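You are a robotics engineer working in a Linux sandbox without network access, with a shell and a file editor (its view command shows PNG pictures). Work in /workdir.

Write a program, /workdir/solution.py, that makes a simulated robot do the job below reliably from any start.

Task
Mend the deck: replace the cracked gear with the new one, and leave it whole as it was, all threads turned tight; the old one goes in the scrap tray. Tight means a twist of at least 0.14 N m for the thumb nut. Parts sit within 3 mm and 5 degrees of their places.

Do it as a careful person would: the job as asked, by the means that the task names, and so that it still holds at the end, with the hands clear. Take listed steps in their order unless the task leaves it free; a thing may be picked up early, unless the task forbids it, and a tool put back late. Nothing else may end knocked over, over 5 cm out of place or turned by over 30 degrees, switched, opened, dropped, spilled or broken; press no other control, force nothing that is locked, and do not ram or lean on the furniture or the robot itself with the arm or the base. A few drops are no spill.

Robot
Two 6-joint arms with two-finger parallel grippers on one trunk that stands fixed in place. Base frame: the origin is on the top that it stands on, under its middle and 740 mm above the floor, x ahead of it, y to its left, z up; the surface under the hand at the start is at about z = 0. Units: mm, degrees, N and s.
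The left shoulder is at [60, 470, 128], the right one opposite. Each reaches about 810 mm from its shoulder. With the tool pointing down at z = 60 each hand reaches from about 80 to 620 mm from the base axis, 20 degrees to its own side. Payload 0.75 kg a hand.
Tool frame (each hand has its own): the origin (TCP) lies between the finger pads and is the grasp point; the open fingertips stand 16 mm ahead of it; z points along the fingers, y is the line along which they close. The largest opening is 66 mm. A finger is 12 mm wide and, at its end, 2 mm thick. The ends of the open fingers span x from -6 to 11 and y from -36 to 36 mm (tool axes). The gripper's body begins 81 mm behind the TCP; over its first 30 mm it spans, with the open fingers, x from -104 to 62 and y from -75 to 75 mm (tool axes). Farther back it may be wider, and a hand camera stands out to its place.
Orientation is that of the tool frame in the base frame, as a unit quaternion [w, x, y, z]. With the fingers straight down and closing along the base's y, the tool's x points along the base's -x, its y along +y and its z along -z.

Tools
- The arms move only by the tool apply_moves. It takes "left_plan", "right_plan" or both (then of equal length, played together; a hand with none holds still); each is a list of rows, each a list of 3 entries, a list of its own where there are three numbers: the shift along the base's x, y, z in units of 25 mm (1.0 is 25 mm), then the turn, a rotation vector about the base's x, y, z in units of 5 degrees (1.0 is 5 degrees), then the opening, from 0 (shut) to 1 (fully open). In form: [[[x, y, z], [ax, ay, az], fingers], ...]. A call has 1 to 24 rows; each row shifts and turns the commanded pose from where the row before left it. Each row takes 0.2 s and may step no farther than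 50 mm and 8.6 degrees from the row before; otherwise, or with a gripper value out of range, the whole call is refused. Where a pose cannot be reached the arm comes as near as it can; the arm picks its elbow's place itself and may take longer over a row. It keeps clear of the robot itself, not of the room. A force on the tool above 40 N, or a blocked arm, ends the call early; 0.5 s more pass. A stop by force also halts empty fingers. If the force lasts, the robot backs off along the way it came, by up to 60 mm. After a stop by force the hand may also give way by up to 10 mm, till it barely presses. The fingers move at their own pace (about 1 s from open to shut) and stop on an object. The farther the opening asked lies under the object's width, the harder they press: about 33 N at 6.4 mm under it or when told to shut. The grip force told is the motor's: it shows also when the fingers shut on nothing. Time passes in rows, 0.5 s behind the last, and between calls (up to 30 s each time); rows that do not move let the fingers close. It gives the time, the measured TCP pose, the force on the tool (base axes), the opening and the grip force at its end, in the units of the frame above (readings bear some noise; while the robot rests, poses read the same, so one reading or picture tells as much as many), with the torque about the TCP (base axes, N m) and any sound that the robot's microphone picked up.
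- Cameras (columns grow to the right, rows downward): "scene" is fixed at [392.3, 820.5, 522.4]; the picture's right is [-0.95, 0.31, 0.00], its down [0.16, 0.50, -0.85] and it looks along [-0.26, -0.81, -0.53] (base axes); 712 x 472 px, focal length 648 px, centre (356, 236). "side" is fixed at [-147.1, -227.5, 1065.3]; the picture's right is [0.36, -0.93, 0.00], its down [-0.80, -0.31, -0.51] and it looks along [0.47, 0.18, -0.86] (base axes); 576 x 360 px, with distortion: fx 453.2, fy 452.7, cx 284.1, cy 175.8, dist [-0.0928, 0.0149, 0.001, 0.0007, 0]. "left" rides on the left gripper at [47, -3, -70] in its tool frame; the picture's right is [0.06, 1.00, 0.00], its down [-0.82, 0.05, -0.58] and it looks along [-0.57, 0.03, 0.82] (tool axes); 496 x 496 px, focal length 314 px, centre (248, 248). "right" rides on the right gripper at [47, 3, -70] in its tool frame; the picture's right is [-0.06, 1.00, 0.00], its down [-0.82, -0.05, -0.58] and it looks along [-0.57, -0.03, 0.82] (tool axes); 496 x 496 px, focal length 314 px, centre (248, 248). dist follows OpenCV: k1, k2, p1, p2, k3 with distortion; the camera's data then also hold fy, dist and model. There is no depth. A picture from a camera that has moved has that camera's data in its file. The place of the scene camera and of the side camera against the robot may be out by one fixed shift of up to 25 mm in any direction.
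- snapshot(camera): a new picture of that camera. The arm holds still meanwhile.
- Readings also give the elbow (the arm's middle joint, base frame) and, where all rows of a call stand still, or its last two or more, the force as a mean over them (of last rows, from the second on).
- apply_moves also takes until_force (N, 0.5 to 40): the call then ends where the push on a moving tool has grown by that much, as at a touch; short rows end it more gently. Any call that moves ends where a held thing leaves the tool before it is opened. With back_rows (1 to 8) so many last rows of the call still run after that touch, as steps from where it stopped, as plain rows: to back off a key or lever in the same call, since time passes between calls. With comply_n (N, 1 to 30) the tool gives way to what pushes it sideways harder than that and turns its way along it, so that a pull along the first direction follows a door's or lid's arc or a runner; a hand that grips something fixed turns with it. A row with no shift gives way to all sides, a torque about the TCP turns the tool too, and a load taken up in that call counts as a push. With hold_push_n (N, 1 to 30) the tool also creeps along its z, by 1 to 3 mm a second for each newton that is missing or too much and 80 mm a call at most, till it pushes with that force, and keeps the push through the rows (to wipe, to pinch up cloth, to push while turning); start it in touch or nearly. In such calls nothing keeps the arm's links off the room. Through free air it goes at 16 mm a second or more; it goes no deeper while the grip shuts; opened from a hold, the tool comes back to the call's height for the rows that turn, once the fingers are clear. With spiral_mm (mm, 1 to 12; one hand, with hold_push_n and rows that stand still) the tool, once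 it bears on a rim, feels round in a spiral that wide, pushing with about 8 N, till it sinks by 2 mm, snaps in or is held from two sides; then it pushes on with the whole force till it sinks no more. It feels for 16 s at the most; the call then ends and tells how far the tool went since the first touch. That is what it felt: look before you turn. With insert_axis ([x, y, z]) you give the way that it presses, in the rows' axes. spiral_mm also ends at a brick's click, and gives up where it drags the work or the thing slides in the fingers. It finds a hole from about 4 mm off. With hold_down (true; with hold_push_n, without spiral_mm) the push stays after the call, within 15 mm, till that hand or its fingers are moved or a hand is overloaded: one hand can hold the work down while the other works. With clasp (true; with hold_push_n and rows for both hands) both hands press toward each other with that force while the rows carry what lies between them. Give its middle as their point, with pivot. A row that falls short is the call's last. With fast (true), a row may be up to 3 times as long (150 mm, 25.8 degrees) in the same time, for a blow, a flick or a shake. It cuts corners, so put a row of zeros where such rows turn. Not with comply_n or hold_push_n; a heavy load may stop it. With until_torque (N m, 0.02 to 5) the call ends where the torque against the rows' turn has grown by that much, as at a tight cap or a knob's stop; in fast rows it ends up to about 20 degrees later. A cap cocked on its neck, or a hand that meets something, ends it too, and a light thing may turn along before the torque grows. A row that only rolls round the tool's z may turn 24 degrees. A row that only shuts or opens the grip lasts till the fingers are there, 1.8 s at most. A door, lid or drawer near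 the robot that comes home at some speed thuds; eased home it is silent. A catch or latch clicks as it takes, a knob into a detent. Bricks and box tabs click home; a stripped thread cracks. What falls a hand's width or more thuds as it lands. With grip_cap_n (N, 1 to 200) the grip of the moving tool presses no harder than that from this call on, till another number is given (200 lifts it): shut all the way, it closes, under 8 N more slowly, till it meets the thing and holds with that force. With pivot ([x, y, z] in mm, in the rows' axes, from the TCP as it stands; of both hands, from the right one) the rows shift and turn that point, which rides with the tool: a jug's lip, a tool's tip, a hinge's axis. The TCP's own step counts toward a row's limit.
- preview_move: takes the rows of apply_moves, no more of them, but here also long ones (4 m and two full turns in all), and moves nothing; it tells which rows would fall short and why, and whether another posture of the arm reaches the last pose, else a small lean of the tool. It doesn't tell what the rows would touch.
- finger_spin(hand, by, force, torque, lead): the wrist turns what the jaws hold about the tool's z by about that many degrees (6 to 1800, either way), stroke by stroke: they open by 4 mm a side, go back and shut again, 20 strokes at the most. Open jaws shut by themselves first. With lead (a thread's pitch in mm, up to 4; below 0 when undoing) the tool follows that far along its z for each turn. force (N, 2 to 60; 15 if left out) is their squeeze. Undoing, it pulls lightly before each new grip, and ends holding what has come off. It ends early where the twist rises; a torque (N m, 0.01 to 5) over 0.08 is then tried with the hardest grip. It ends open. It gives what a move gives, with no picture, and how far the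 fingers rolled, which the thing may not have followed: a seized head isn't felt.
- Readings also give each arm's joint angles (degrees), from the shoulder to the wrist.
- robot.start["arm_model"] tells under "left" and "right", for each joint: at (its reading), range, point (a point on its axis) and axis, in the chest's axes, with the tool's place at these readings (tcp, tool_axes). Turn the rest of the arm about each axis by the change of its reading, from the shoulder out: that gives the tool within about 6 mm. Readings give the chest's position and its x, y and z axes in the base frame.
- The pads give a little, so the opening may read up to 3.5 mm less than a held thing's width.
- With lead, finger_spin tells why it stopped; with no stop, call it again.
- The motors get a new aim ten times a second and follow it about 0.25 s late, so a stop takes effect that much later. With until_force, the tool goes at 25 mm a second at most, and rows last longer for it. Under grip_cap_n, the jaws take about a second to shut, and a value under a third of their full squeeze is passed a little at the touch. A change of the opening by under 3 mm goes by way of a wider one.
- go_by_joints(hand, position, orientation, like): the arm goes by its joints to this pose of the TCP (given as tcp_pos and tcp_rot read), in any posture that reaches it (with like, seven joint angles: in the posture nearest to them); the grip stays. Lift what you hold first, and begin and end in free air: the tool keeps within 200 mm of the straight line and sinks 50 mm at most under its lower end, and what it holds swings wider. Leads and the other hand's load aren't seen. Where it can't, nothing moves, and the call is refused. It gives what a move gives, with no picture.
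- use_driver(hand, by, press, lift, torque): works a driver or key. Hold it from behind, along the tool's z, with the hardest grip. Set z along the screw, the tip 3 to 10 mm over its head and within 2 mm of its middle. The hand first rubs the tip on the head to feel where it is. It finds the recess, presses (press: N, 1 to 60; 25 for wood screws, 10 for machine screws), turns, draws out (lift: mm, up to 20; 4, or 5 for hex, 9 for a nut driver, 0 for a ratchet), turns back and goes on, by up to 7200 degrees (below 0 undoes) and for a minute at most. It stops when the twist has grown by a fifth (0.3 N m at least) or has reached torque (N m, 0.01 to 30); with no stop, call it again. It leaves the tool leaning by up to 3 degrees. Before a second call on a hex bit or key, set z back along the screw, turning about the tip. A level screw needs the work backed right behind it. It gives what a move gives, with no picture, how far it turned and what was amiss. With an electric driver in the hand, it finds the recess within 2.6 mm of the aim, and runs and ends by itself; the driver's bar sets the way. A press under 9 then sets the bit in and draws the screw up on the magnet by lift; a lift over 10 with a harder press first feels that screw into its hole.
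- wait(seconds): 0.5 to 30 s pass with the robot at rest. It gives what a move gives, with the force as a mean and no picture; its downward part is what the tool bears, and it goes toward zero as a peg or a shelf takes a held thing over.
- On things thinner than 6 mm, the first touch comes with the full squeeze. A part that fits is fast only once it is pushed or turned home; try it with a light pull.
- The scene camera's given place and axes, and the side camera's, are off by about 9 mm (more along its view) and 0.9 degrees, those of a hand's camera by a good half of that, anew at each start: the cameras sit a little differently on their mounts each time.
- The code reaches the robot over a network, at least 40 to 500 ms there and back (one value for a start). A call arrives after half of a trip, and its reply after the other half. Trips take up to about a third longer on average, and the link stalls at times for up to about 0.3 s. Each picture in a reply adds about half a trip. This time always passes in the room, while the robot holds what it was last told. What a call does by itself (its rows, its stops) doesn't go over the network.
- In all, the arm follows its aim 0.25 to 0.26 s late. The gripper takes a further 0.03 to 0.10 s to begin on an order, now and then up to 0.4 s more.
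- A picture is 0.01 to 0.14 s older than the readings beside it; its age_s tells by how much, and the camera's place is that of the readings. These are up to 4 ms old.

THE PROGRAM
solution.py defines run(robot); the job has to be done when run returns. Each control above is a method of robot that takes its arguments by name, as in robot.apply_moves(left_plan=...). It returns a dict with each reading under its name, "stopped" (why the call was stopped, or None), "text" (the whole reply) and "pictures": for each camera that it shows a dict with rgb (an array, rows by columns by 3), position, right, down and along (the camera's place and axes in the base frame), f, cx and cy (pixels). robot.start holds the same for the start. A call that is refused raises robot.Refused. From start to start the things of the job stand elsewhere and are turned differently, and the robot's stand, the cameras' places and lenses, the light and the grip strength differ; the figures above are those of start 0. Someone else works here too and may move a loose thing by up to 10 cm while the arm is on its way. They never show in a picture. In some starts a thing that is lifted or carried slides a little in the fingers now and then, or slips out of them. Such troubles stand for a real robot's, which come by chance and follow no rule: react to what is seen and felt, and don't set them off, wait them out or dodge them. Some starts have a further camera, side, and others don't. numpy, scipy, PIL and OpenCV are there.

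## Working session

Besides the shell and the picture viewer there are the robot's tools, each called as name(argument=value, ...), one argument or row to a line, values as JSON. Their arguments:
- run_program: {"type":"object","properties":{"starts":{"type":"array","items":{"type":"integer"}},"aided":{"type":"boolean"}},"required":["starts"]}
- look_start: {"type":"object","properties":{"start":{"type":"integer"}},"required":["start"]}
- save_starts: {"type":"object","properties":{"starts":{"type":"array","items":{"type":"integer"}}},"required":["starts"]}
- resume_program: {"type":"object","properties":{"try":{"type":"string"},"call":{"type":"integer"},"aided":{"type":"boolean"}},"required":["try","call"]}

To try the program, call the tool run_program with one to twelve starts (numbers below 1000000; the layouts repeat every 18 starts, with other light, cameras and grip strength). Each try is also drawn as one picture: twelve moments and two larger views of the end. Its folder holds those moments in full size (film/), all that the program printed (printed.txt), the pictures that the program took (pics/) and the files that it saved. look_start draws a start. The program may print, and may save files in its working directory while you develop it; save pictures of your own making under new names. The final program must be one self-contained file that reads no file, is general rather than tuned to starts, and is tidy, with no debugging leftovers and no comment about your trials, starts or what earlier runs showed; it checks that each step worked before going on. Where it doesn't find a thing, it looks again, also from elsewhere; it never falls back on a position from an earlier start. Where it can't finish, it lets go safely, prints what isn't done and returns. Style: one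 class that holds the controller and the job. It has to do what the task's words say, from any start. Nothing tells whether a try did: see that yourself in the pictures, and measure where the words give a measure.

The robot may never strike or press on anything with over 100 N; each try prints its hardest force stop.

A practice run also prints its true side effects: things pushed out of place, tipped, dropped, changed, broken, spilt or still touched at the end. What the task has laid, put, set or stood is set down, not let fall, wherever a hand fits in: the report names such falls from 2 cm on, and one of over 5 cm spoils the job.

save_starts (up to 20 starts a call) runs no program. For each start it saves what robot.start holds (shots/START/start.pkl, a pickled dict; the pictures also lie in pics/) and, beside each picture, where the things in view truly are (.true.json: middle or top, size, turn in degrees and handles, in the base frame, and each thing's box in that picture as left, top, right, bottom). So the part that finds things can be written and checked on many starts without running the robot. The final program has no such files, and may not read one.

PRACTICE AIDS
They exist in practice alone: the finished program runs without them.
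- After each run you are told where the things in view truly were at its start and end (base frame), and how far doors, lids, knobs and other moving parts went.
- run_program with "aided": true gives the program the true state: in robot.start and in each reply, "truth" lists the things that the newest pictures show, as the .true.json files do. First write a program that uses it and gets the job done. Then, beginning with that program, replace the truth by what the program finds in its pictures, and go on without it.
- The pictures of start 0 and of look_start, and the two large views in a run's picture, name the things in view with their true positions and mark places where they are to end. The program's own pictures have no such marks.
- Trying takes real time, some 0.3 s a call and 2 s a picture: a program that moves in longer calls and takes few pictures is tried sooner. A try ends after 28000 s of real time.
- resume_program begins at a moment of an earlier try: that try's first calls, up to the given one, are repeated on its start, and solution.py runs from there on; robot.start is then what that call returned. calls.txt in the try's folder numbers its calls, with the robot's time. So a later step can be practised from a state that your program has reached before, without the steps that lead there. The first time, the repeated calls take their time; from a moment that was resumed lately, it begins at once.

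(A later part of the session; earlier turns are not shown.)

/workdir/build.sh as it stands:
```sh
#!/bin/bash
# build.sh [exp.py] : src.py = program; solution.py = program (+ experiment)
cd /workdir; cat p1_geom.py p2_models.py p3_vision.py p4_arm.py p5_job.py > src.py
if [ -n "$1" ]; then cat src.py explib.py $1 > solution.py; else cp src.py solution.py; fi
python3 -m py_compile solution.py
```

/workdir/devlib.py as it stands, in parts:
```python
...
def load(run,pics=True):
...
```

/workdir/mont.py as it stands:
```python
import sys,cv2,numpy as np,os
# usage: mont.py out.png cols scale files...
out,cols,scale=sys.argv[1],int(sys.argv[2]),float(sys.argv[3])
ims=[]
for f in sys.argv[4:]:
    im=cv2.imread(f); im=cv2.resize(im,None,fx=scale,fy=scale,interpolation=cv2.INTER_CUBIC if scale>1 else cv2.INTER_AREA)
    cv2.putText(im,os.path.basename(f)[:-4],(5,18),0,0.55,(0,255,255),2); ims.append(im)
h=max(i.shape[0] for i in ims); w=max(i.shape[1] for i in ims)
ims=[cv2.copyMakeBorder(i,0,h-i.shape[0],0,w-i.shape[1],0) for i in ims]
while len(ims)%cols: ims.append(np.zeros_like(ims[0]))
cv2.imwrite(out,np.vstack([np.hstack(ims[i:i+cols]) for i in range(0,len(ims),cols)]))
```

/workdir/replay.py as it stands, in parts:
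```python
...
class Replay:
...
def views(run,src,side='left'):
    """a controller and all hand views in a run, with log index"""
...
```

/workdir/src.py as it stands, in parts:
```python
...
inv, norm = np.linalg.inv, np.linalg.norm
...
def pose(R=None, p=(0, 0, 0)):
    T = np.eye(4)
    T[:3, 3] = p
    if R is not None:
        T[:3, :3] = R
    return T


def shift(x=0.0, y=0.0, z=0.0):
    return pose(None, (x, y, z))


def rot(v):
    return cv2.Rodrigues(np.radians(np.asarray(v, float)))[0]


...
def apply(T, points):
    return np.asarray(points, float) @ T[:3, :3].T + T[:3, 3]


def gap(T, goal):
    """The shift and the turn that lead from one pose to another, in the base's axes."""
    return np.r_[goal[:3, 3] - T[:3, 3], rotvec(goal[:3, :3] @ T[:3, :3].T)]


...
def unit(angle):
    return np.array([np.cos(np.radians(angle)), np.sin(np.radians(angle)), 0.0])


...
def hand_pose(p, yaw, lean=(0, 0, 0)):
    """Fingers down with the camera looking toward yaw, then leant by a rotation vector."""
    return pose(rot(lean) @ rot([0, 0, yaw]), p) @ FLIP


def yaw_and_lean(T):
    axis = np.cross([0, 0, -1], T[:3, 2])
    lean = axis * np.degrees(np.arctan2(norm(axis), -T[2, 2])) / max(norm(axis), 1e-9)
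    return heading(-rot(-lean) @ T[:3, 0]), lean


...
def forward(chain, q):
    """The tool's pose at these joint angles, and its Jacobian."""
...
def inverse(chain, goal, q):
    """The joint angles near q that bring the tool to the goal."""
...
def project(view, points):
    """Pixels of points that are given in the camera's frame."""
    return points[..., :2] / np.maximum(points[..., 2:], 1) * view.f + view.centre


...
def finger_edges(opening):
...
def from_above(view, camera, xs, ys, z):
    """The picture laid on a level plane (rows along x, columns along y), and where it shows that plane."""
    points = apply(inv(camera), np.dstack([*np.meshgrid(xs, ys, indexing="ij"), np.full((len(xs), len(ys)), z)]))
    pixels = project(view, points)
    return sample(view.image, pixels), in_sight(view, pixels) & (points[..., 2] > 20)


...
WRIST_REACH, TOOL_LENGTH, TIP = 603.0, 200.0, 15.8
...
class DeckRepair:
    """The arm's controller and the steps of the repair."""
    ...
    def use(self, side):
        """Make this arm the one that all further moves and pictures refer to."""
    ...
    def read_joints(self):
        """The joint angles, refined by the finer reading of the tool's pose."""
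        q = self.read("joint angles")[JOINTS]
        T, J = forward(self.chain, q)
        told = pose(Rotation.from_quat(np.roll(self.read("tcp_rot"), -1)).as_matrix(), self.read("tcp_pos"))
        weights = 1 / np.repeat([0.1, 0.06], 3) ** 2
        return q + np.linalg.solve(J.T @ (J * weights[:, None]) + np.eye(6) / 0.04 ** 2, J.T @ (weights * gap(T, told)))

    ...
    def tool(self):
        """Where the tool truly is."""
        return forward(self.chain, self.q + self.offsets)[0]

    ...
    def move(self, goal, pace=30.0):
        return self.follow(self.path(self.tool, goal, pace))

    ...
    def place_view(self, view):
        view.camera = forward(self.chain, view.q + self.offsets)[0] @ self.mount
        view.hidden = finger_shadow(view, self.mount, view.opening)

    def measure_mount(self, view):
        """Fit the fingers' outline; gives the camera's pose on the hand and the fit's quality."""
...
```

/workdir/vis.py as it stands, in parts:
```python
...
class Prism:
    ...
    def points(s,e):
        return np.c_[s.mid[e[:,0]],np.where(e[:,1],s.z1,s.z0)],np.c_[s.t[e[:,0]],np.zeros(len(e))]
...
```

View /tmp/m.png

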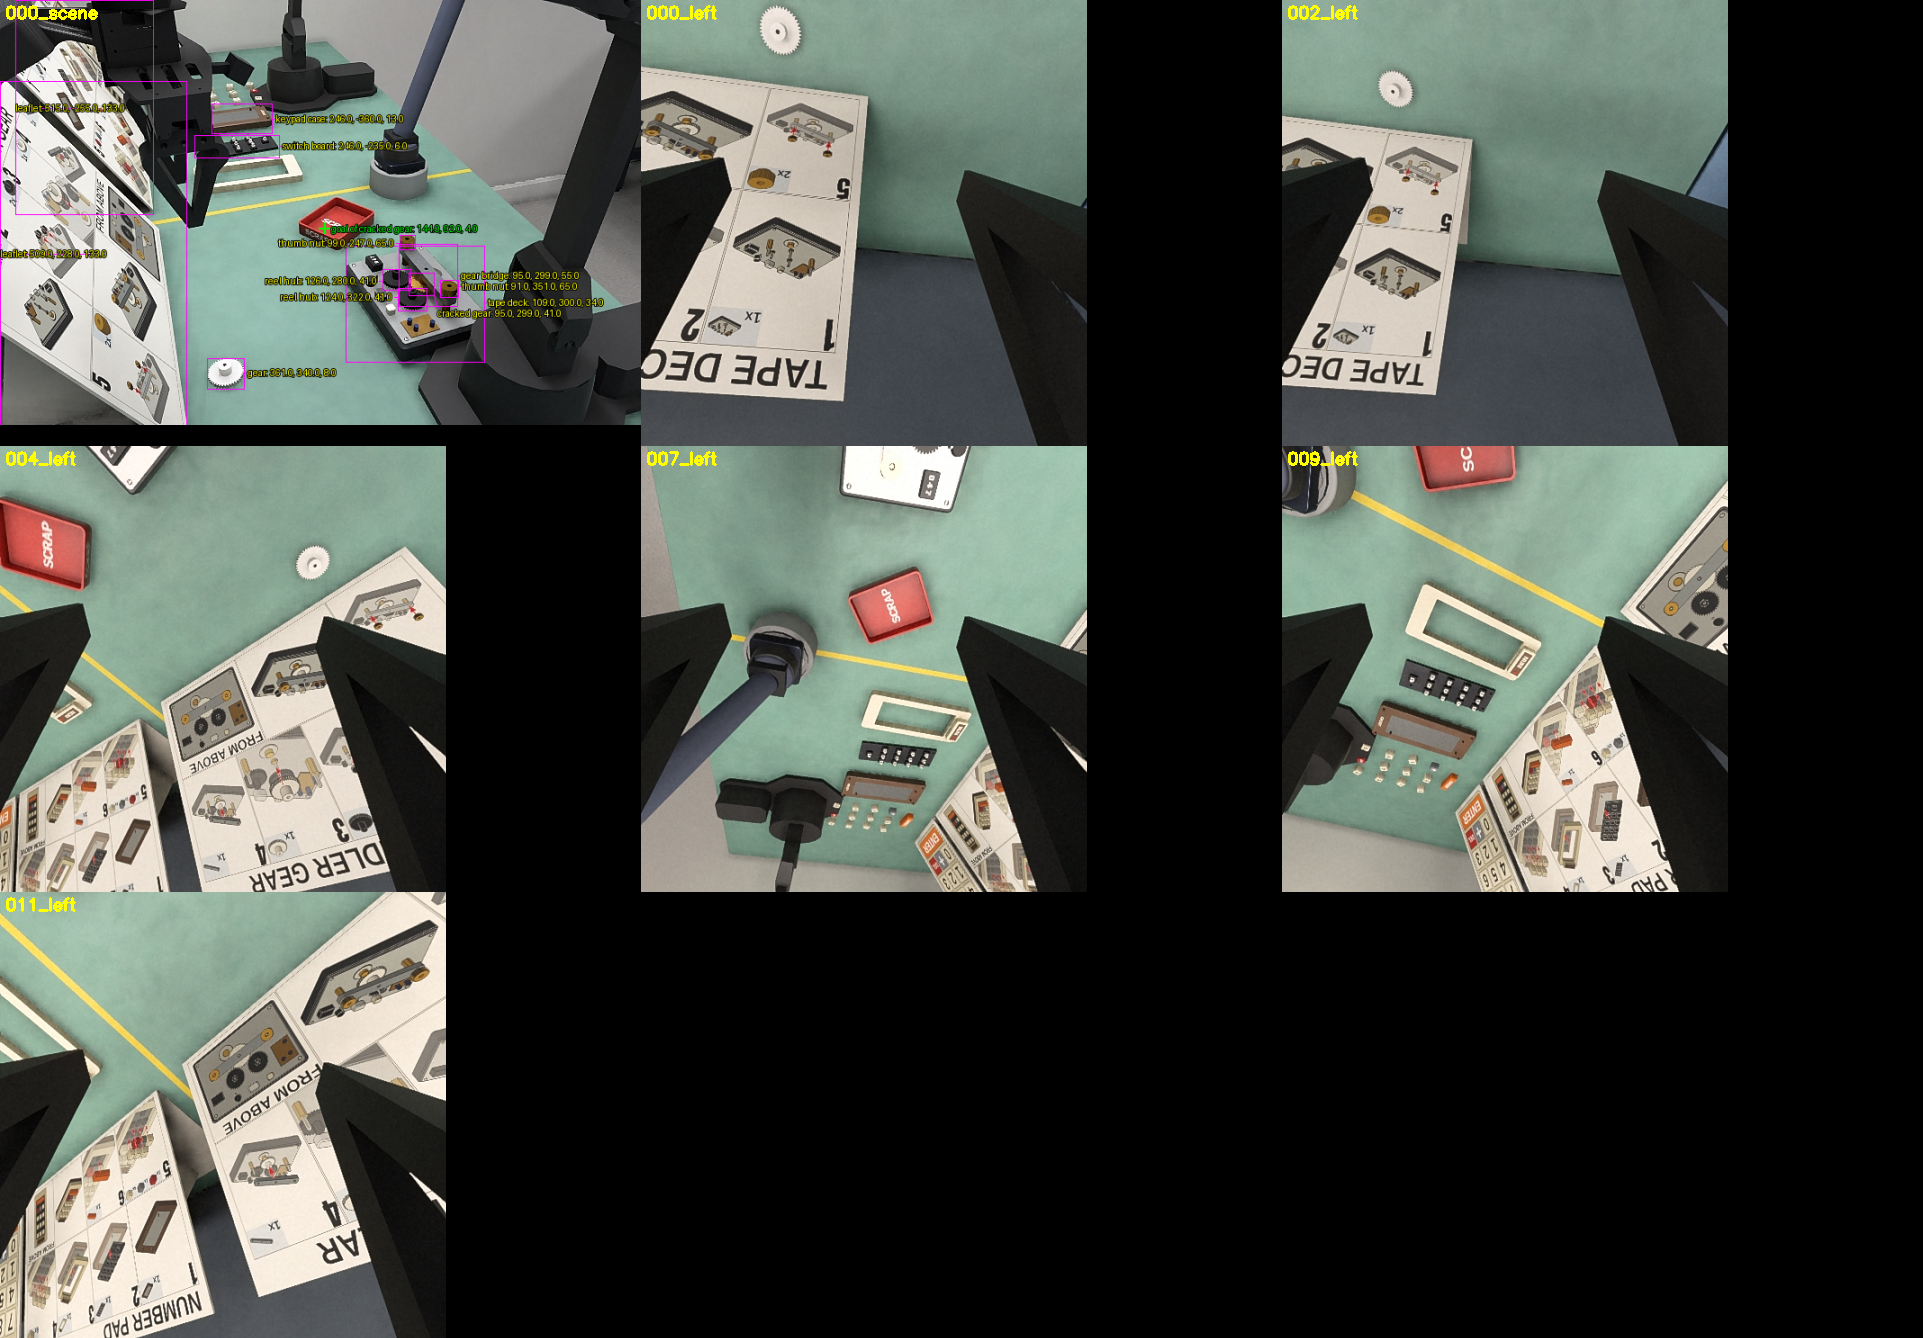

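```bash
cd /workdir && cat runs/014_start0/printed.txt | head -20; for s in 2 3 6 8 9 11 12 13 15 16 17; do echo == $s; grep mount runs/014_start$s/printed.txt | cut -c1-150; done
```

```text
True
True
True
True
True
mount 0.50 [-3.71  2.98  3.    0.1  -0.04 -0.01]
mount 0.59 [-5.96  3.73  7.86 -0.14 -0.01 -0.57]
mount 0.58 [-6.04  3.87  7.97 -0.09  0.01 -0.53]
mount 0.63 [-6.98  5.54 11.32  0.13 -0.09 -0.05]
mount 0.59 [-5.63  3.17  6.35 -0.11  0.1  -0.73]
mat [-0.19 -0.12]
[None, None, None]
Traceback (most recent call last):
  File "solution.py", line 606, in run
    S=[max(((v,f) for v,f in zip(V[1:4],F) if f),key=lambda s:s[1].count)]; j.calibrate(S,mount)
       ~~~^^^^^^^^^^^^^^^^^^^^^^^^^^^^^^^^^^^^^^^^^^^^^^^^^^^^^^^^^^^^^^^
== 2
mount 1.00 [  7.97  -1.99 -11.52  -0.05  -0.23  -0.05]
mount 1.00 [  7.88  -2.38 -11.42  -0.15  -0.19  -0.2 ]
mount 0.95 [  7.87  -2.26 -11.62  -0.11  -0.15  -0.14]
mount 0.99 [  7.9   -2.35 -11.54  -0.17  -0.18  -0.16]
mount 0.97 [  7.87  -2.14 -11.5   -0.05  -0.17  -0.14]
off [-0.    0.42 -0.25 -1.52  1.86  3.14] deck [ 61.35 212.6 ] mount change [-0.35 -0.13 -0.17  0.03  0.19 -0.04] rms 0.5642193295239667
== 3
mount 0.99 [-1.86 -2.01  1.14  0.17  0.24 -0.42]
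mount 0.97 [-1.89 -2.24  1.14  0.07  0.25 -0.48]
mount 0.96 [-1.85 -2.31  1.19  0.05  0.21 -0.5 ]
mount 0.95 [-1.83 -2.29  1.18  0.04  0.21 -0.5 ]
mount 0.99 [-1.92 -2.25  1.16  0.07  0.28 -0.49]
off [-0.   -0.18  0.41  2.96 -0.1  -0.2 ] deck [176.18  74.46] mount change [-0.19  0.16 -0.33  0.04  0.28  0.  ] rms 0.6341735002362752
== 6
mount 0.93 [ 4.82  0.16 -0.37  0.15  0.18  0.17]
mount 0.99 [ 4.76 -0.06 -0.4   0.03  0.22  0.12]
mount 0.95 [ 4.79 -0.17 -0.44  0.02  0.2   0.08]
mount 0.96 [ 4.84 -0.1  -0.42  0.    0.16  0.12]
mount 1.00 [ 4.73 -0.19 -0.39  0.    0.24  0.06]
off [ 0.    0.08 -0.1   1.04  0.08  0.98] deck [391.15  34.18] mount change [ 0.11  0.35 -0.04  0.36  0.05 -0.01] rms 0.3986328364371176
== 8
mount 0.99 [ 2.92 -0.96  1.39  0.34 -0.54 -0.07]
mount 0.99 [ 2.88 -1.16  1.43  0.25 -0.52 -0.13]
mount 0.95 [ 2.92 -1.17  1.4   0.25 -0.54 -0.14]
mount 0.90 [ 2.89 -1.16  1.42  0.26 -0.52 -0.13]
mount 0.98 [ 2.89 -1.24  1.43  0.24 -0.52 -0.17]
off [-0.    0.02 -0.26  2.93  0.38 -4.58] deck [276.39 125.34] mount change [-0.06  0.32  0.08  0.05  0.05  0.05] rms 0.6347795244992124
== 9
mount 1.00 [-8.64  2.88  3.97 -0.67  0.07 -0.  ]
mount 0.96 [-8.68  2.82  3.94 -0.71  0.11 -0.01]
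mount 1.00 [-8.64  2.79  3.94 -0.73  0.07 -0.02]
mount 0.93 [-8.6   2.85  3.97 -0.69  0.03 -0.01]
mount 1.00 [-8.66  2.82  3.96 -0.7   0.09 -0.02]
off [ 0.    0.03  0.68 -0.52 -1.08  3.05] deck [194.03  19.02] mount change [-0.22  0.03 -0.11  0.11  0.28 -0.04] rms 0.7775929853017404
== 11
mount 0.97 [ 0.77  1.38 -0.04 -0.19 -0.12 -0.37]
mount 0.98 [ 0.73  1.53 -0.   -0.15 -0.1  -0.31]
mount 0.97 [ 0.71  1.22 -0.02 -0.24 -0.08 -0.42]
mount 0.93 [ 0.7   1.23  0.01 -0.25 -0.08 -0.41]
mount 0.97 [ 0.63  1.46 -0.01 -0.14 -0.04 -0.33]
off [-0.   -0.12 -0.07 -0.76 -1.58 -0.29] deck [261.86 146.45] mount change [-0.18  0.26  0.04  0.28  0.11  0.  ] rms 0.5816607906880721
== 12
mount 1.00 [-7.8  -1.98  6.59 -0.12  0.21 -0.67]
mount 0.99 [-7.84 -2.11  6.61 -0.19  0.22 -0.69]
mount 0.96 [-7.75 -2.11  6.61 -0.16  0.15 -0.69]
mount 0.91 [-7.72 -2.08  6.63 -0.17  0.13 -0.69]
mount 1.00 [-7.84 -2.14  6.63 -0.19  0.22 -0.71]
off [ 0.    0.06  0.33  0.34 -1.61 -0.14] deck [293.86 121.91] mount change [-0.21  0.11 -0.14  0.08  0.11  0.  ] rms 0.6760079410762277
== 13
mount 0.99 [-1.72 -4.44  5.84 -0.35 -0.28 -0.27]
mount 1.00 [-1.76 -4.65  5.87 -0.41 -0.27 -0.36]
mount 0.96 [-1.75 -4.72  5.82 -0.45 -0.27 -0.37]
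mount 0.93 [-1.74 -4.68  5.85 -0.44 -0.28 -0.36]
mount 0.99 [-1.73 -4.55  5.88 -0.37 -0.3  -0.32]
off [-0.    0.33 -0.36 -1.95  2.45 -4.15] deck [128.49 270.87] mount change [-0.21  0.33 -0.16  0.23  0.18  0.05] rms 0.5272813360289423
== 15
mount 0.98 [ 6.42  1.75 -4.84  0.03  0.48 -0.06]
mount 0.99 [ 6.39  1.38 -4.74 -0.1   0.47 -0.18]
mount 0.93 [ 6.47  1.46 -4.83 -0.04  0.43 -0.15]
mount 0.98 [ 6.47  1.52 -4.78 -0.06  0.41 -0.11]
mount 0.98 [ 6.44  1.74 -4.78  0.08  0.44 -0.11]
off [ 0.    0.11  0.27 -1.75  1.13  1.38] deck [147.92 254.99] mount change [-0.    0.22 -0.01  0.21 -0.05 -0.02] rms 0.4345899132646063
== 16
mount 0.99 [ 0.82 -0.84  1.13 -0.37 -0.16 -0.06]
mount 0.96 [ 0.75 -1.06  1.13 -0.46 -0.1  -0.11]
mount 0.97 [ 0.84 -1.08  1.16 -0.46 -0.18 -0.12]
mount 0.92 [ 0.77 -1.12  1.13 -0.49 -0.12 -0.13]
mount 0.95 [ 0.8  -1.04  1.17 -0.43 -0.15 -0.12]
off [-0.   -0.53  0.4   2.43 -2.35 -2.41] deck [202.49  55.34] mount change [-0.27  0.3  -0.26  0.12  0.22  0.03] rms 0.6089173671055392
== 17
mount 0.99 [ 8.11  1.82 -8.54 -0.32 -0.27  0.28]
mount 0.98 [ 8.17  1.51 -8.44 -0.41 -0.32  0.17]
mount 0.98 [ 8.18  1.52 -8.52 -0.42 -0.32  0.19]
mount 0.95 [ 8.07  1.58 -8.54 -0.41 -0.25  0.22]
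mount 0.99 [ 8.14  1.64 -8.47 -0.35 -0.3   0.2 ]
off [ 0.   -0.09  0.1   0.67  0.41 -0.73] deck [271.61 233.84] mount change [0.01 0.26 0.01 0.21 0.06 0.01] rms 0.35222766087961954
```

```bash
cd /workdir && cat > an12.py <<'E'
import src; from src import *; from replay import *
R,j,V=views('014_start0',src)
ims=[]
for v in V[:3]:
    m,q=j.measure_mount(v)
    im=v.image.clip(0,255).astype(np.uint8)[...,::-1].copy()
    im=(255*(im/255.)**.5).astype(np.uint8)
    for mm,c in ((j.given_mount,(255,0,0)),(m,(0,0,255))):
        for p in project(v,apply(inv(mm),finger_edges(v.opening)[:,:3])): cv2.circle(im,tuple(p.round().astype(int)),1,c,-1)
    ims.append(im); print(v.opening,q)
cv2.imwrite('/tmp/m.png',np.hstack(ims))
E
python3 an12.py
```

```text
65.9 0.5016716530448512
65.9 0.5941688433085403
65.9 0.5776991031788014
```

View /tmp/m.png

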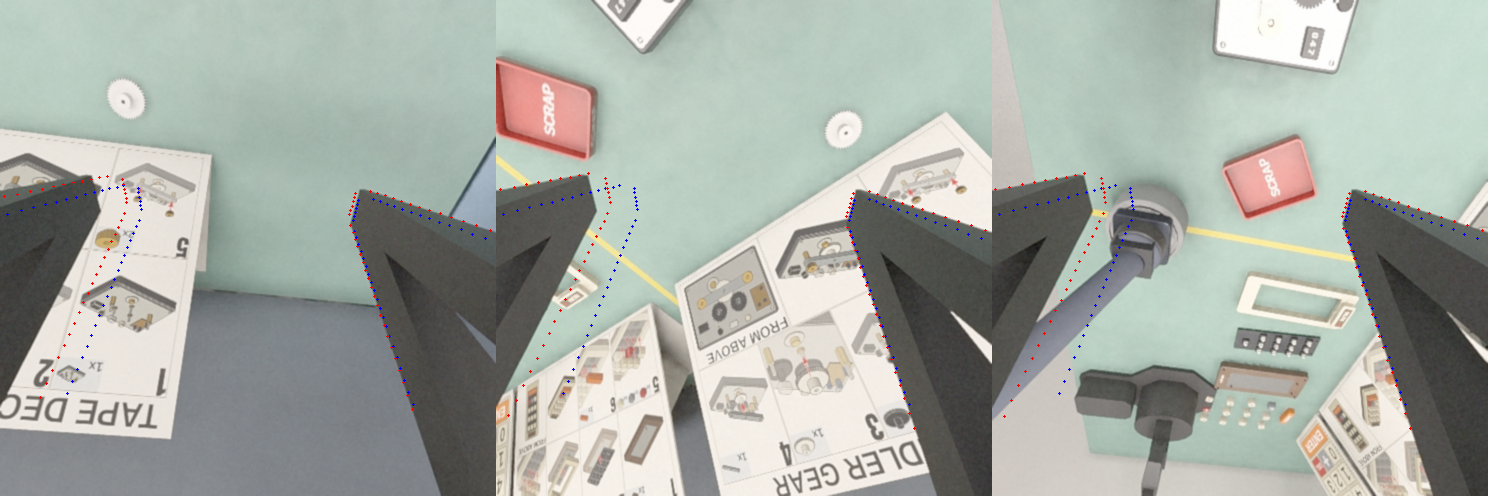

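```bash
cd /workdir && cat > an13.py <<'E'
from devlib import *
for s in (3,12):
    L=load(f'014_start{s}',False)
    for n,kw,r in L[-6:]:
        if n=='apply_moves':
            P=np.array([np.r_[a,b] for a,b,c in kw['left_plan']]); print(len(P),P.sum(0)*[25,25,25,5,5,5],r['left_tcp_pos'],r['left_joint angles'],r['stopped']); print('   ',[l for l in r['text'].split('\n') if not l.startswith(('right','chest','left_','time'))][:3])
print(L[0][2]['arm_model']['left']['range'])
E
python3 an13.py | cut -c1-700; grep -h tray runs/014_start*/printed.txt
```

```text
7 [ -0.85  -0.72   0.1    1.09   1.67 -40.04] [402.0, 106.4, 44.2] [47.6, 33.8, 0.0, 75.7, -2.3, 70.5, -82.5] None
    ["left joints allow a turn about the tool's z of: [90.0, -250.0]"]
4 [ 1.83 -1.12 95.16 -0.73 -0.89  0.76] [403.5, 105.0, 121.9] [47.6, 31.1, 0.0, 65.0, -2.2, 84.7, -82.8] None
    ["left joints allow a turn about the tool's z of: [90.0, -250.0]"]
11 [ -13.95 -141.37    1.18  -11.76   -7.35   72.83] [398.8, 8.1, 132.1] [55.3, 58.4, 0.0, 12.9, -4.6, 108.2, -25.1] None
    ['left hand out of reach, approached as far as the arm can: row 8 (row 8: the arm is stretched; short by 17.0 mm and 8.0 degrees)', "left joints allow a turn about the tool's z of: [150.0, -200.0]"]
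7 [ -0.56  -0.27   0.06  -0.67   1.21 -39.91] [474.7, 156.6, 45.7] [37.1, 39.0, 0.0, 66.1, 0.0, 76.2, -92.7] None
    ["left joints allow a turn about the tool's z of: [80.0, -260.0]"]
4 [-0.09  0.15 96.84 -0.65 -0.89  0.14] [473.6, 157.9, 127.5] [37.0, 36.5, 0.0, 54.8, 0.0, 91.1, -92.7] None
    ["left joints allow a turn about the tool's z of: [80.0, -260.0]"]
17 [ -36.12 -253.67   -8.36  -33.81   -9.18   70.59] [444.8, -74.8, 127.5] [55.4, 60.8, 0.0, 12.8, -2.1, 80.2, -6.5] None
    ['left hand out of reach, approached as far as the arm can: row 15 (row 15: the arm is stretched; short by 8.0 mm and 2.0 degrees)', "left joints allow a turn about the tool's z of: [160.0, -180.0]"]
[[-175.0, 175.0], [-104.0, 70.0], [0.0, 0.0], [2.0, 178.0], [-175.0, 175.0], [-105.0, 126.0], [-175.0, 175.0]]
tray [ 0.02  0.    5.65 22.61 13.9  -0.05]
tray [ -7.1  -20.88   3.28  20.71  18.08   5.52]
tray [-3.65 -0.56  3.39 -1.34  0.67  0.37]
tray [-2.15 -0.89 -0.36 -1.8   0.24  0.05]
tray [-19.44 -24.46 -15.45   5.31   9.2   20.48]
tray [-0.93 -1.2   6.46 -1.37  0.58 -0.03]
tray [-2.15 -1.01  2.98 -1.52  0.39  0.54]
tray [-10.2  -42.52  -1.16  -0.78   1.44  22.07]
tray [-1.16 -1.14 -0.32 -1.54  1.24 -0.26]
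tray [-49.46 -77.33  -3.67   6.75   8.33  18.06]
tray [  7.49 -49.26  -1.19   1.46   4.15  20.11]
```

```bash
cd /workdir && cat > an14.py <<'E'
import src; from src import *; from replay import *
import glob,os
from scipy.optimize import least_squares
def data(run):
    R=Replay.__new__(Replay); R.log=load(run,False); R.start=R.log[0][2]
    j=DeckRepair(R); j.use('left'); T0=j.tool.copy(); q0=j.q.copy()
    y,l=yaw_and_lean(T0); C=hand_pose([0,0,0],round(y)); out=[(C.copy(),q0,np.zeros(6))]; last=np.zeros(6)
    for n,kw,r in R.log[1:]:
        if n=='apply_moves' and 'left_plan' in kw:
            if 'out of reach' in r['text'] or r['stopped']: break
            for a,b,c in kw['left_plan']:
                C=pose(rot(np.array(b)*5)@C[:3,:3],C[:3,3]+np.array(a)*25)
                if np.any(a) or np.any(b): last=np.r_[np.array(a)*25,np.array(b)*5]
            j.reading=r; out.append((C.copy(),j.read_joints(),last))
    return j,T0,out
def levers(ch,q):
    T,J=forward(ch,q)
    # gravity lever of tcp and of wrist centre and elbow about each joint
    w=apply(T,[0,0,-200]); sh=ch.points[1]
    Jw=J[2]+ (np.cross(np.radians(J[3:].T),w-T[:3,3]))[:,2]
    return np.degrees(J[2]),np.degrees(Jw)
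for s in (2,3,6,8,9,11,12,13,15,16,17):
    j,T0,D=data(f'014_start{s}')
    def res(v,full=False):
        out=[];S=[]
        for C,q,last in D:
            C=shift(*(T0[:3,3]+v[:3]))@C; qc=inverse(j.chain,C,q); lt,lw=levers(j.chain,q)
            d=np.linalg.solve(forward(j.chain,q)[1],last); sg=np.clip(d/.3,-1,1)
            sag=np.array([0,v[3]*lw[1]+v[4]*lw[2]+v[5]*lt[4],v[6]*lw[2]+v[7]*lt[4],v[9]*lt[3],v[8]*lt[4],0])/1000
            out.append(qc-q-sag-sg*v[10:16]); S.append(qc-q)
        return np.array(out) if full else np.r_[np.ravel(out),v[3:]*.01]
    v=least_squares(res,np.zeros(16),loss='soft_l1',f_scale=.2).x
    print(s,'p0',v[:3],'sag',v[3:10],'db',v[10:],'rms',res(v,True).std(0))
E
python3 an14.py
```

```text
2 p0 [0.33 0.21 4.29] sag [ 2.4  -0.64  0.35  1.47 -0.76  0.55  1.17] db [0.08 0.43 0.31 0.06 0.22 0.01] rms [0.13 0.25 0.22 0.17 0.14 0.2 ]
3 p0 [ 1.6  -0.24  5.73] sag [ 1.25  1.52 -1.29  1.09  0.97  0.32 13.76] db [0.2  0.75 0.48 0.13 0.16 0.25] rms [0.12 0.37 0.36 0.13 0.21 0.14]
6 p0 [0.36 1.75 7.18] sag [ 0.84  1.96 -3.24  0.82  3.89 -0.15 17.03] db [0.01 0.77 0.36 0.23 0.11 0.12] rms [0.16 0.34 0.22 0.13 0.23 0.16]
8 p0 [0.11 0.59 5.54] sag [ 1.87  0.1   1.43  1.68 -3.49  3.09  9.17] db [0.09 0.58 0.26 0.13 0.1  0.16] rms [0.09 0.33 0.16 0.1  0.18 0.18]
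9 p0 [-0.23  1.83  5.38] sag [  0.2    3.51   2.1    0.11  -2.79  -2.15 -10.57] db [0.1  0.55 0.32 0.27 0.27 0.4 ] rms [0.18 0.35 0.34 0.15 0.3  0.2 ]
11 p0 [-1.74  0.63  4.5 ] sag [ 2.31  0.13 -0.53  1.06  3.92 -1.56 13.99] db [0.05 0.74 0.51 0.13 0.21 0.22] rms [0.2  0.23 0.3  0.11 0.21 0.2 ]
12 p0 [-0.06  1.06  5.13] sag [ 1.07  1.63 -1.16  1.34 -0.12  5.04  1.41] db [0.17 0.66 0.45 0.32 0.15 0.28] rms [0.15 0.29 0.31 0.09 0.17 0.17]
13 p0 [0.68 0.02 2.82] sag [ 3.12 -1.24 -0.29  1.02  0.67  0.71  4.63] db [0.2  0.42 0.41 0.2  0.15 0.25] rms [0.2  0.26 0.21 0.14 0.18 0.26]
15 p0 [-0.46  0.18  3.1 ] sag [ 1.95  0.17 -5.71  1.09  3.97 -5.68 -4.44] db [0.05 0.57 0.39 0.14 0.29 0.34] rms [0.17 0.38 0.56 0.14 0.37 0.22]
16 p0 [ 1.99 -1.68  1.28] sag [-0.02  1.03  1.02  1.07 -1.18 -0.66  0.28] db [-0.    0.65  0.38  0.18  0.07  0.05] rms [0.2  0.34 0.79 0.12 0.52 0.23]
17 p0 [-0.72  0.64  2.27] sag [ 2.46 -0.33 -0.63  0.92  2.   -3.33  4.96] db [0.1  0.54 0.56 0.11 0.4  0.14] rms [0.14 0.36 0.33 0.07 0.18 0.16]
```

```bash
cd /workdir && f() { ls runs/014_start$1/pics/*left.png | tail -5; }; python3 mont.py /tmp/m.png 5 0.75 $(f 2) $(f 6) $(f 11) $(f 17)
```

```text
(no output)
```

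View /tmp/m.png

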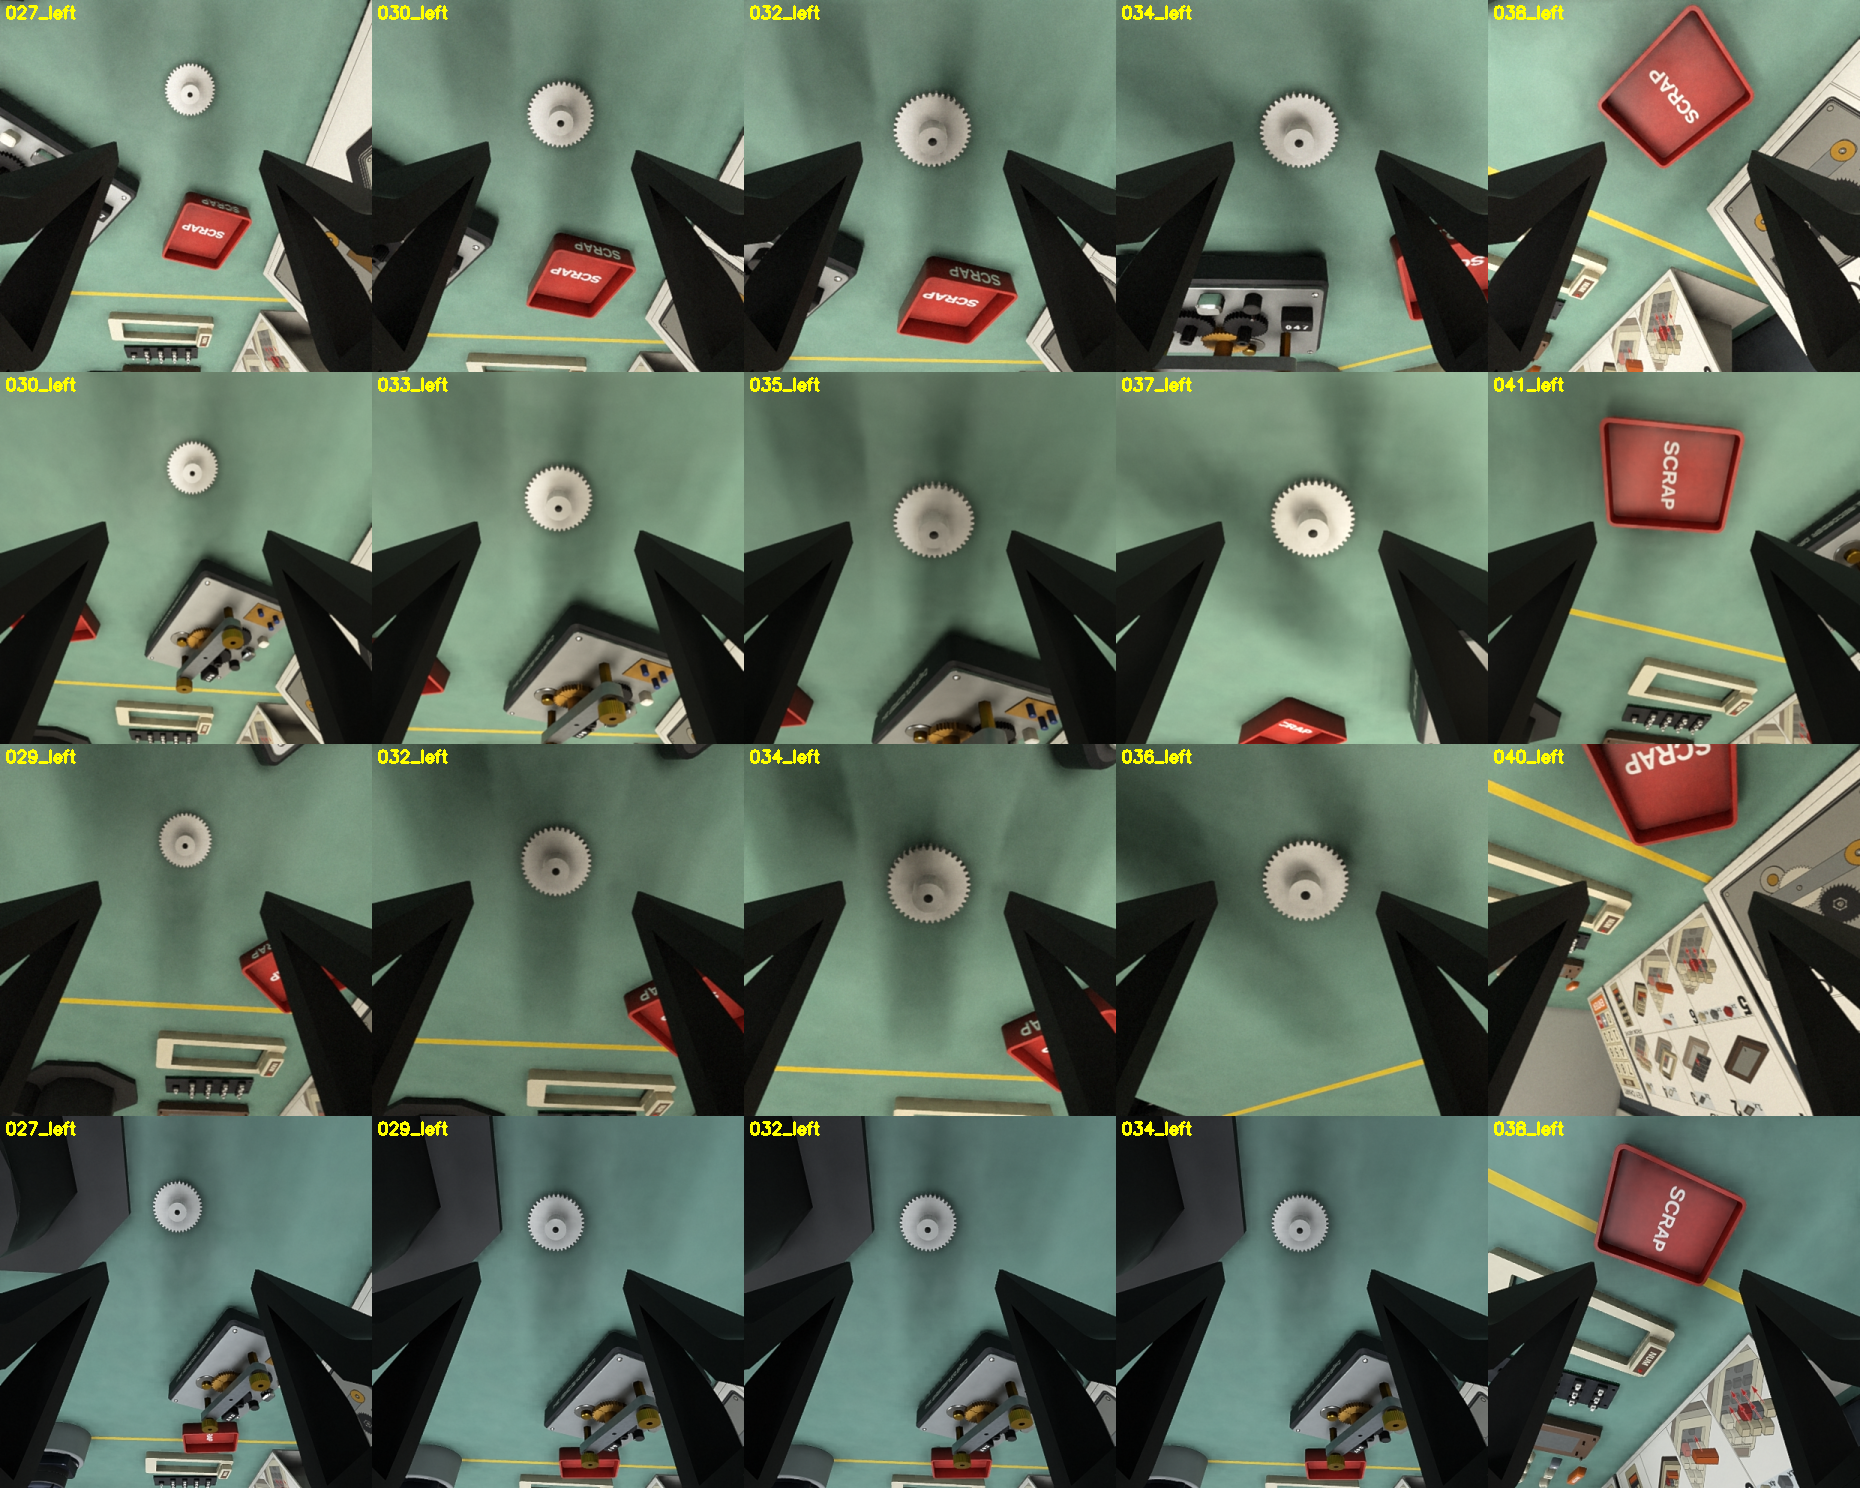

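```bash
cd /workdir && cat > an13.py <<'E'
from devlib import *
for s in (17,):
    L=load(f'014_start{s}',False)
    for n,kw,r in L[-16:]:
        if n=='apply_moves':
            P=np.array([np.r_[a,b] for a,b,c in kw['left_plan']]); print(len(P),P.sum(0)*[25,25,25,5,5,5],r['left_tcp_pos'],r['left_joint angles'],r['stopped']); print('   ',[l for l in r['text'].split('\n') if not l.startswith(('right','chest','left_','time'))][:3])
print(L[0][2]['arm_model']['left'])
E
python3 an13.py | cut -c1-900; grep -v '^mount\|^True' runs/014_start13/printed.txt | cut -c1-300;  grep -v '^mount\|^True' runs/014_start15/printed.txt | cut -c1-300
```

```text
12 [-22.99  -4.27  10.22 -16.75  -6.85  59.27] [259.8, 252.4, 135.2] [48.2, -18.4, 0.0, 128.6, -1.4, 54.8, 1.4] None
    ["left joints allow a turn about the tool's z of: [170.0, -170.0]"]
5 [ 0.27 -1.72 -3.41 22.15 20.66  0.04] [258.5, 252.6, 132.8] [48.0, 0.7, 0.0, 109.1, -0.6, 85.1, 0.6] None
    ["left joints allow a turn about the tool's z of: [170.0, -170.0]"]
2 [-0.13  0.15 11.44 -0.63 -0.57  0.01] [258.2, 253.0, 137.8] [48.1, 0.6, 0.0, 108.3, -0.7, 86.4, 0.6] None
    ["left joints allow a turn about the tool's z of: [170.0, -170.0]"]
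9 [-54.93 183.54 -11.48 -13.83  -5.7  -41.51] [207.6, 434.0, 136.1] [13.0, -39.5, 0.0, 141.3, 0.6, 77.3, -76.4] None
    ["left joints allow a turn about the tool's z of: [90.0, -250.0]"]
4 [ -3.24   1.9  -68.3    1.55   1.13  -0.43] [203.5, 434.4, 101.6] [13.7, -37.1, 0.0, 147.0, 0.2, 70.4, -76.1] None
    ["left hand out of reach, approached as far as the arm can: row 2 (row 2: the arm would meet the robot's body; short by 9.0 mm and 0.0 degrees)", "left joints allow a turn about the tool's z of: [100.0, -250.0]"]
3 [  0.62   1.3  -55.67   0.55  -0.81  -0.03] [203.4, 434.5, 101.3] [13.7, -37.1, 0.0, 147.0, 0.1, 70.3, -76.1] None
    ["left hand out of reach, approached as far as the arm can: row 1 (row 1: the arm would meet the robot's body; short by 28.0 mm and 1.0 degrees)", "left joints allow a turn about the tool's z of: [100.0, -250.0]"]
7 [  0.64   1.3  -55.57   0.15  -0.46 -40.12] [203.7, 434.4, 100.1] [13.7, -36.7, 0.0, 147.1, 0.1, 70.1, -76.6] None
    ["left hand out of reach, approached as far as the arm can: row 1 (row 1: the arm would meet the robot's body; short by 9.0 mm and 6.0 degrees)", "left joints allow a turn about the tool's z of: [100.0, 0.0]"]
3 [ 2.63 -0.55 36.17 -0.35 -1.52  0.21] [203.7, 434.9, 130.7] [13.6, -39.6, 0.0, 142.5, 0.0, 76.9, -76.6] None
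    ["left joints allow a turn about the tool's z of: [100.0, -250.0]"]
20 [  73.06 -415.57   -5.31    0.12   -0.57   26.36] [278.3, 22.0, 123.7] [64.8, 30.2, 0.0, 66.3, -1.8, 84.1, 1.1] None
    ["left joints allow a turn about the tool's z of: [170.0, -170.0]"]
{'at': [11.8, -21.15, 0.0, 95.34, -0.03, 106.44, 11.76], 'range': [[-175.0, 175.0], [-104.0, 70.0], [0.0, 0.0], [2.0, 178.0], [-175.0, 175.0], [-105.0, 126.0], [-175.0, 175.0]], 'point': [[60.0, 470.0, -48.0], [60.0, 470.0, 0.0], [60.0, 470.0, 0.0], [8.4, 480.8, 301.3], [196.8, 441.4, 355.8], [291.0, 421.7, 383.0], [289.9, 422.0, 278.3]], 'axis': [[0.0, 0.0, -1.0], [0.2045, 0.9789, 0.0], [0.0, 0.0, 0.0], [0.2045, 0.9789, 0.0], [-0.9419, 0.1968, -0.2724], [0.2044, 0.9789, 0.0004], [0.0107, -0.0027, 0.9999]], 'slides': [False, False, False, False, False, False, False], 'tcp': [288.9, 422.3, 183.3], 'tool_axes': [[-1.0, -0.0002, 0.0099], [-0.0001, 1.0, 0.0027], [-0.0099, 0.0027, -0.9999]]}
mat [-0.18 -0.11]
[(np.float64(0.97), 197), (np.float64(0.99), 203), None]
off [-0.    0.33 -0.36 -1.95  2.45 -4.15] deck [128.49 270.87] mount change [-0.21  0.33 -0.16  0.23  0.18  0.05] rms 0.5272813360289423
deck off [ 1.26 -3.66 41.  ] -0.6384718949405936
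== checkpoint setup call 21
-1 170 every row is in reach
-1 -170 every row is in reach
tray [-3.65 -0.56  3.39 -1.34  0.67  0.37]
mat [-0.18 -0.15]
[(np.float64(0.95), 225), (np.float64(0.96), 194), None]
off [ 0.    0.11  0.27 -1.75  1.13  1.38] deck [147.92 254.99] mount change [-0.    0.22 -0.01  0.21 -0.05 -0.02] rms 0.4345899132646063
deck off [ 1.35 -3.29 41.  ] -0.19182865513997172
== checkpoint setup call 20
-1 170 every row is in reach
-1 -170 every row is in reach
tray [-2.15 -0.89 -0.36 -1.8   0.24  0.05]
```

```bash
cd /workdir && cat > exp7.py <<'E'
def run(robot):
    import re
    j=DeckRepair(robot); j.use('left')
    j.move(hand_pose(np.r_[j.shoulder[:2],300]+280*unit(-45),-45))
    f=open('map.txt','w')
    for b in (-75,-15):
      for z in (20,58,70,82,115):
        out=[]
        for y in range(-165,166,30) if b==-75 and z==82 else range(-150,151,30):
            poses=[j.tool,hand_pose(np.r_[j.shoulder[:2],z]+280*unit(b),b+y/2)]+[hand_pose(np.r_[j.shoulder[:2],z]+r*unit(b),b+y) for r in range(280,69,-10)]
            rows=[[(g[:3]/25).tolist(),(g[3:]/5).tolist(),1] for g in (gap(a,c) for a,c in zip(poses,poses[1:]))]
            r=robot.preview_move(left_plan=rows); print(b,z,y,r['text'],{k:v for k,v in r.items() if k!='text'},file=f)
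            m=re.search(r'rows? (\d+)',r['text']); out.append((y,280-10*(int(m[1])-2) if m else 0))
        print(b,z,' '.join('%d:%d'%o for o in out))
E
./build.sh exp7.py
```

```text
(no output)
```

run_program(
  starts=[0],
)

```text
start 0: the program ran to its end; ended at 13 s after 112 calls; force stops 0; side effects: none; picture: runs/015_start0/film.png
truly, at the start (base frame, mm): tape deck middle [109.0, 300.0, 34.0], turned -86.0 degrees; reel hub middle [124.0, 322.0, 41.0], turned -86.0 degrees; reel hub middle [126.0, 280.0, 41.0], turned -86.0 degrees; gear middle [361.0, 340.0, 8.0], turned 158.0 degrees; gear bridge middle [95.0, 299.0, 55.0], turned -86.0 degrees; thumb nut middle [91.0, 351.0, 65.0], turned -86.0 degrees; thumb nut middle [99.0, 247.0, 65.0], turned -86.0 degrees; cracked gear middle [95.0, 299.0, 41.0], turned -86.0 degrees; scrap tray top [144.0, 92.0, 4.0], turned 124.0 degrees; leaflet middle [509.0, 228.0, 133.0], turned -90.0 degrees; leaflet middle [515.0, -255.0, 133.0], turned -90.0 degrees; keypad case middle [246.0, -360.0, 13.0], turned -90.0 degrees; switch board middle [246.0, -235.0, 6.0], turned -87.0 degrees
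truly, at the end (base frame, mm): tape deck middle [109.0, 300.0, 34.0], turned -86.0 degrees; reel hub middle [124.0, 322.0, 41.0], turned -86.0 degrees; reel hub middle [126.0, 280.0, 41.0], turned -86.0 degrees; gear middle [361.0, 340.0, 8.0], turned 158.0 degrees; gear bridge middle [95.0, 299.0, 55.0], turned -86.0 degrees; thumb nut middle [91.0, 351.0, 65.0], turned -86.0 degrees; thumb nut middle [99.0, 247.0, 65.0], turned -86.0 degrees; cracked gear middle [95.0, 299.0, 41.0], turned -86.0 degrees; scrap tray top [144.0, 92.0, 4.0], turned 124.0 degrees; leaflet middle [515.0, -255.0, 133.0], turned -90.0 degrees; leaflet middle [509.0, 228.0, 133.0], turned -90.0 degrees; keypad case middle [246.0, -360.0, 13.0], turned -90.0 degrees; scrap tray middle [144.0, 92.0, 10.0], turned 124.0 degrees; switch board middle [246.0, -235.0, 6.0], turned -87.0 degrees
-75 20 -150:150 -120:160 -90:160 -60:160 -30:150 0:130 30:160 60:160 90:160 120:160 150:150
-75 58 -150:140 -120:150 -90:150 -60:150 -30:140 0:120 30:140 60:150 90:150 120:150 150:140
-75 70 -150:130 -120:140 -90:150 -60:150 -30:140 0:120 30:140 60:140 90:150 120:140 150:130
-75 82 -165:120 -135:130 -105:140 -75:140 -45:140 -15:120 15:120 45:140 75:140 105:140 135:140 165:120
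-75 115 -150:80 -120:90 -90:90 -60:90 -30:80 0:0 30:80 60:90 90:90 120:90 150:80
-15 20 -150:150 -120:170 -90:170 -60:170 -30:160 0:130 30:150 60:170 90:170 120:170 150:160
-15 58 -150:140 -120:150 -90:160 -60:160 -30:150 0:120 30:140 60:160 90:160 120:160 150:150
-15 70 -150:130 -120:150 -90:150 -60:160 -30:140 0:120 30:130 60:150 90:160 120:150 150:140
-15 82 -150:120 -120:140 -90:150 -60:150 -30:140 0:120 30:130 60:140 90:150 120:150 150:130
-15 115 -150:70 -120:90 -90:100 -60:100 -30:80 0:70 30:80 60:90 90:90 120:90 150:80
```

```bash
cd /workdir
cat > an15.py <<'E'
import src,pickle; from src import *; from replay import *
ims=[]
for s in (2,6,11,13):
    R,j,V=views(f'014_start{s}',src); vars(j).update(pickle.load(open(f'runs/014_start{s}/state_setup.pkl','rb')))
    for v in V: j.place_view(v)
    row=[]
    for v,z in ((V[-3],5),(V[-2],5),(V[-2],16)):
        c=forward(j.chain,v.q+j.offsets)[0][:3,3]
        im,_=from_above(v,v.camera,c[0]+np.arange(-30,30,.15),c[1]+np.arange(-30,30,.15),z); row.append(im.astype(np.uint8)[...,::-1])
    ims.append(np.hstack(row))
cv2.imwrite('/tmp/m.png',np.vstack(ims))
print([k for k in R.log[-2][2].keys()])
E
python3 an15.py; grep -h -m1 "in reach" runs/015_start0/map.txt | cut -c1-600; grep -h -m2 "short" runs/015_start0/map.txt | cut -c1-900
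```

```text
['stopped', 'text', 'time', 'left_tcp_pos', 'left_tcp_rot', 'left_wrist_force', 'left_wrist_torque', 'left_gripper_width', 'left_grasp_force', 'left_joint angles', 'left_elbow', 'right_tcp_pos', 'right_tcp_rot', 'right_wrist_force', 'right_wrist_torque', 'right_gripper_width', 'right_grasp_force', 'right_joint angles', 'right_elbow', "left joints allow a turn about the tool's z of", 'chest position', 'chest axes', 'truth', 'pictures']
-75 115 0 every row is in reach {'stopped': None, 'every row is in reach': '', 'pictures': {}}
-75 20 -150 left hand would fall short: row 15, 16, 17, 18, 19, 20, 21, 22, 23 (row 15: the arm would meet the robot's body; short by 10.0 mm and 0.0 degrees; no clear posture reaches the last pose from here) {'stopped': None, 'left hand would fall short': "row 15, 16, 17, 18, 19, 20, 21, 22, 23 (row 15: the arm would meet the robot's body; short by 10.0 mm and 0.0 degrees; no clear posture reaches the last pose from here)", 'pictures': {}}
-75 20 -120 left hand would fall short: row 14, 15, 16, 17, 18, 19, 20, 21, 22, 23 (row 14: the arm would meet the robot's body; short by 10.0 mm and 0.0 degrees; no clear posture reaches the last pose from here) {'stopped': None, 'left hand would fall short': "row 14, 15, 16, 17, 18, 19, 20, 21, 22, 23 (row 14: the arm would meet the robot's body; short by 10.0 mm and 0.0 degrees; no clear posture reaches the last pose from here)", 'pictures': {}}
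```

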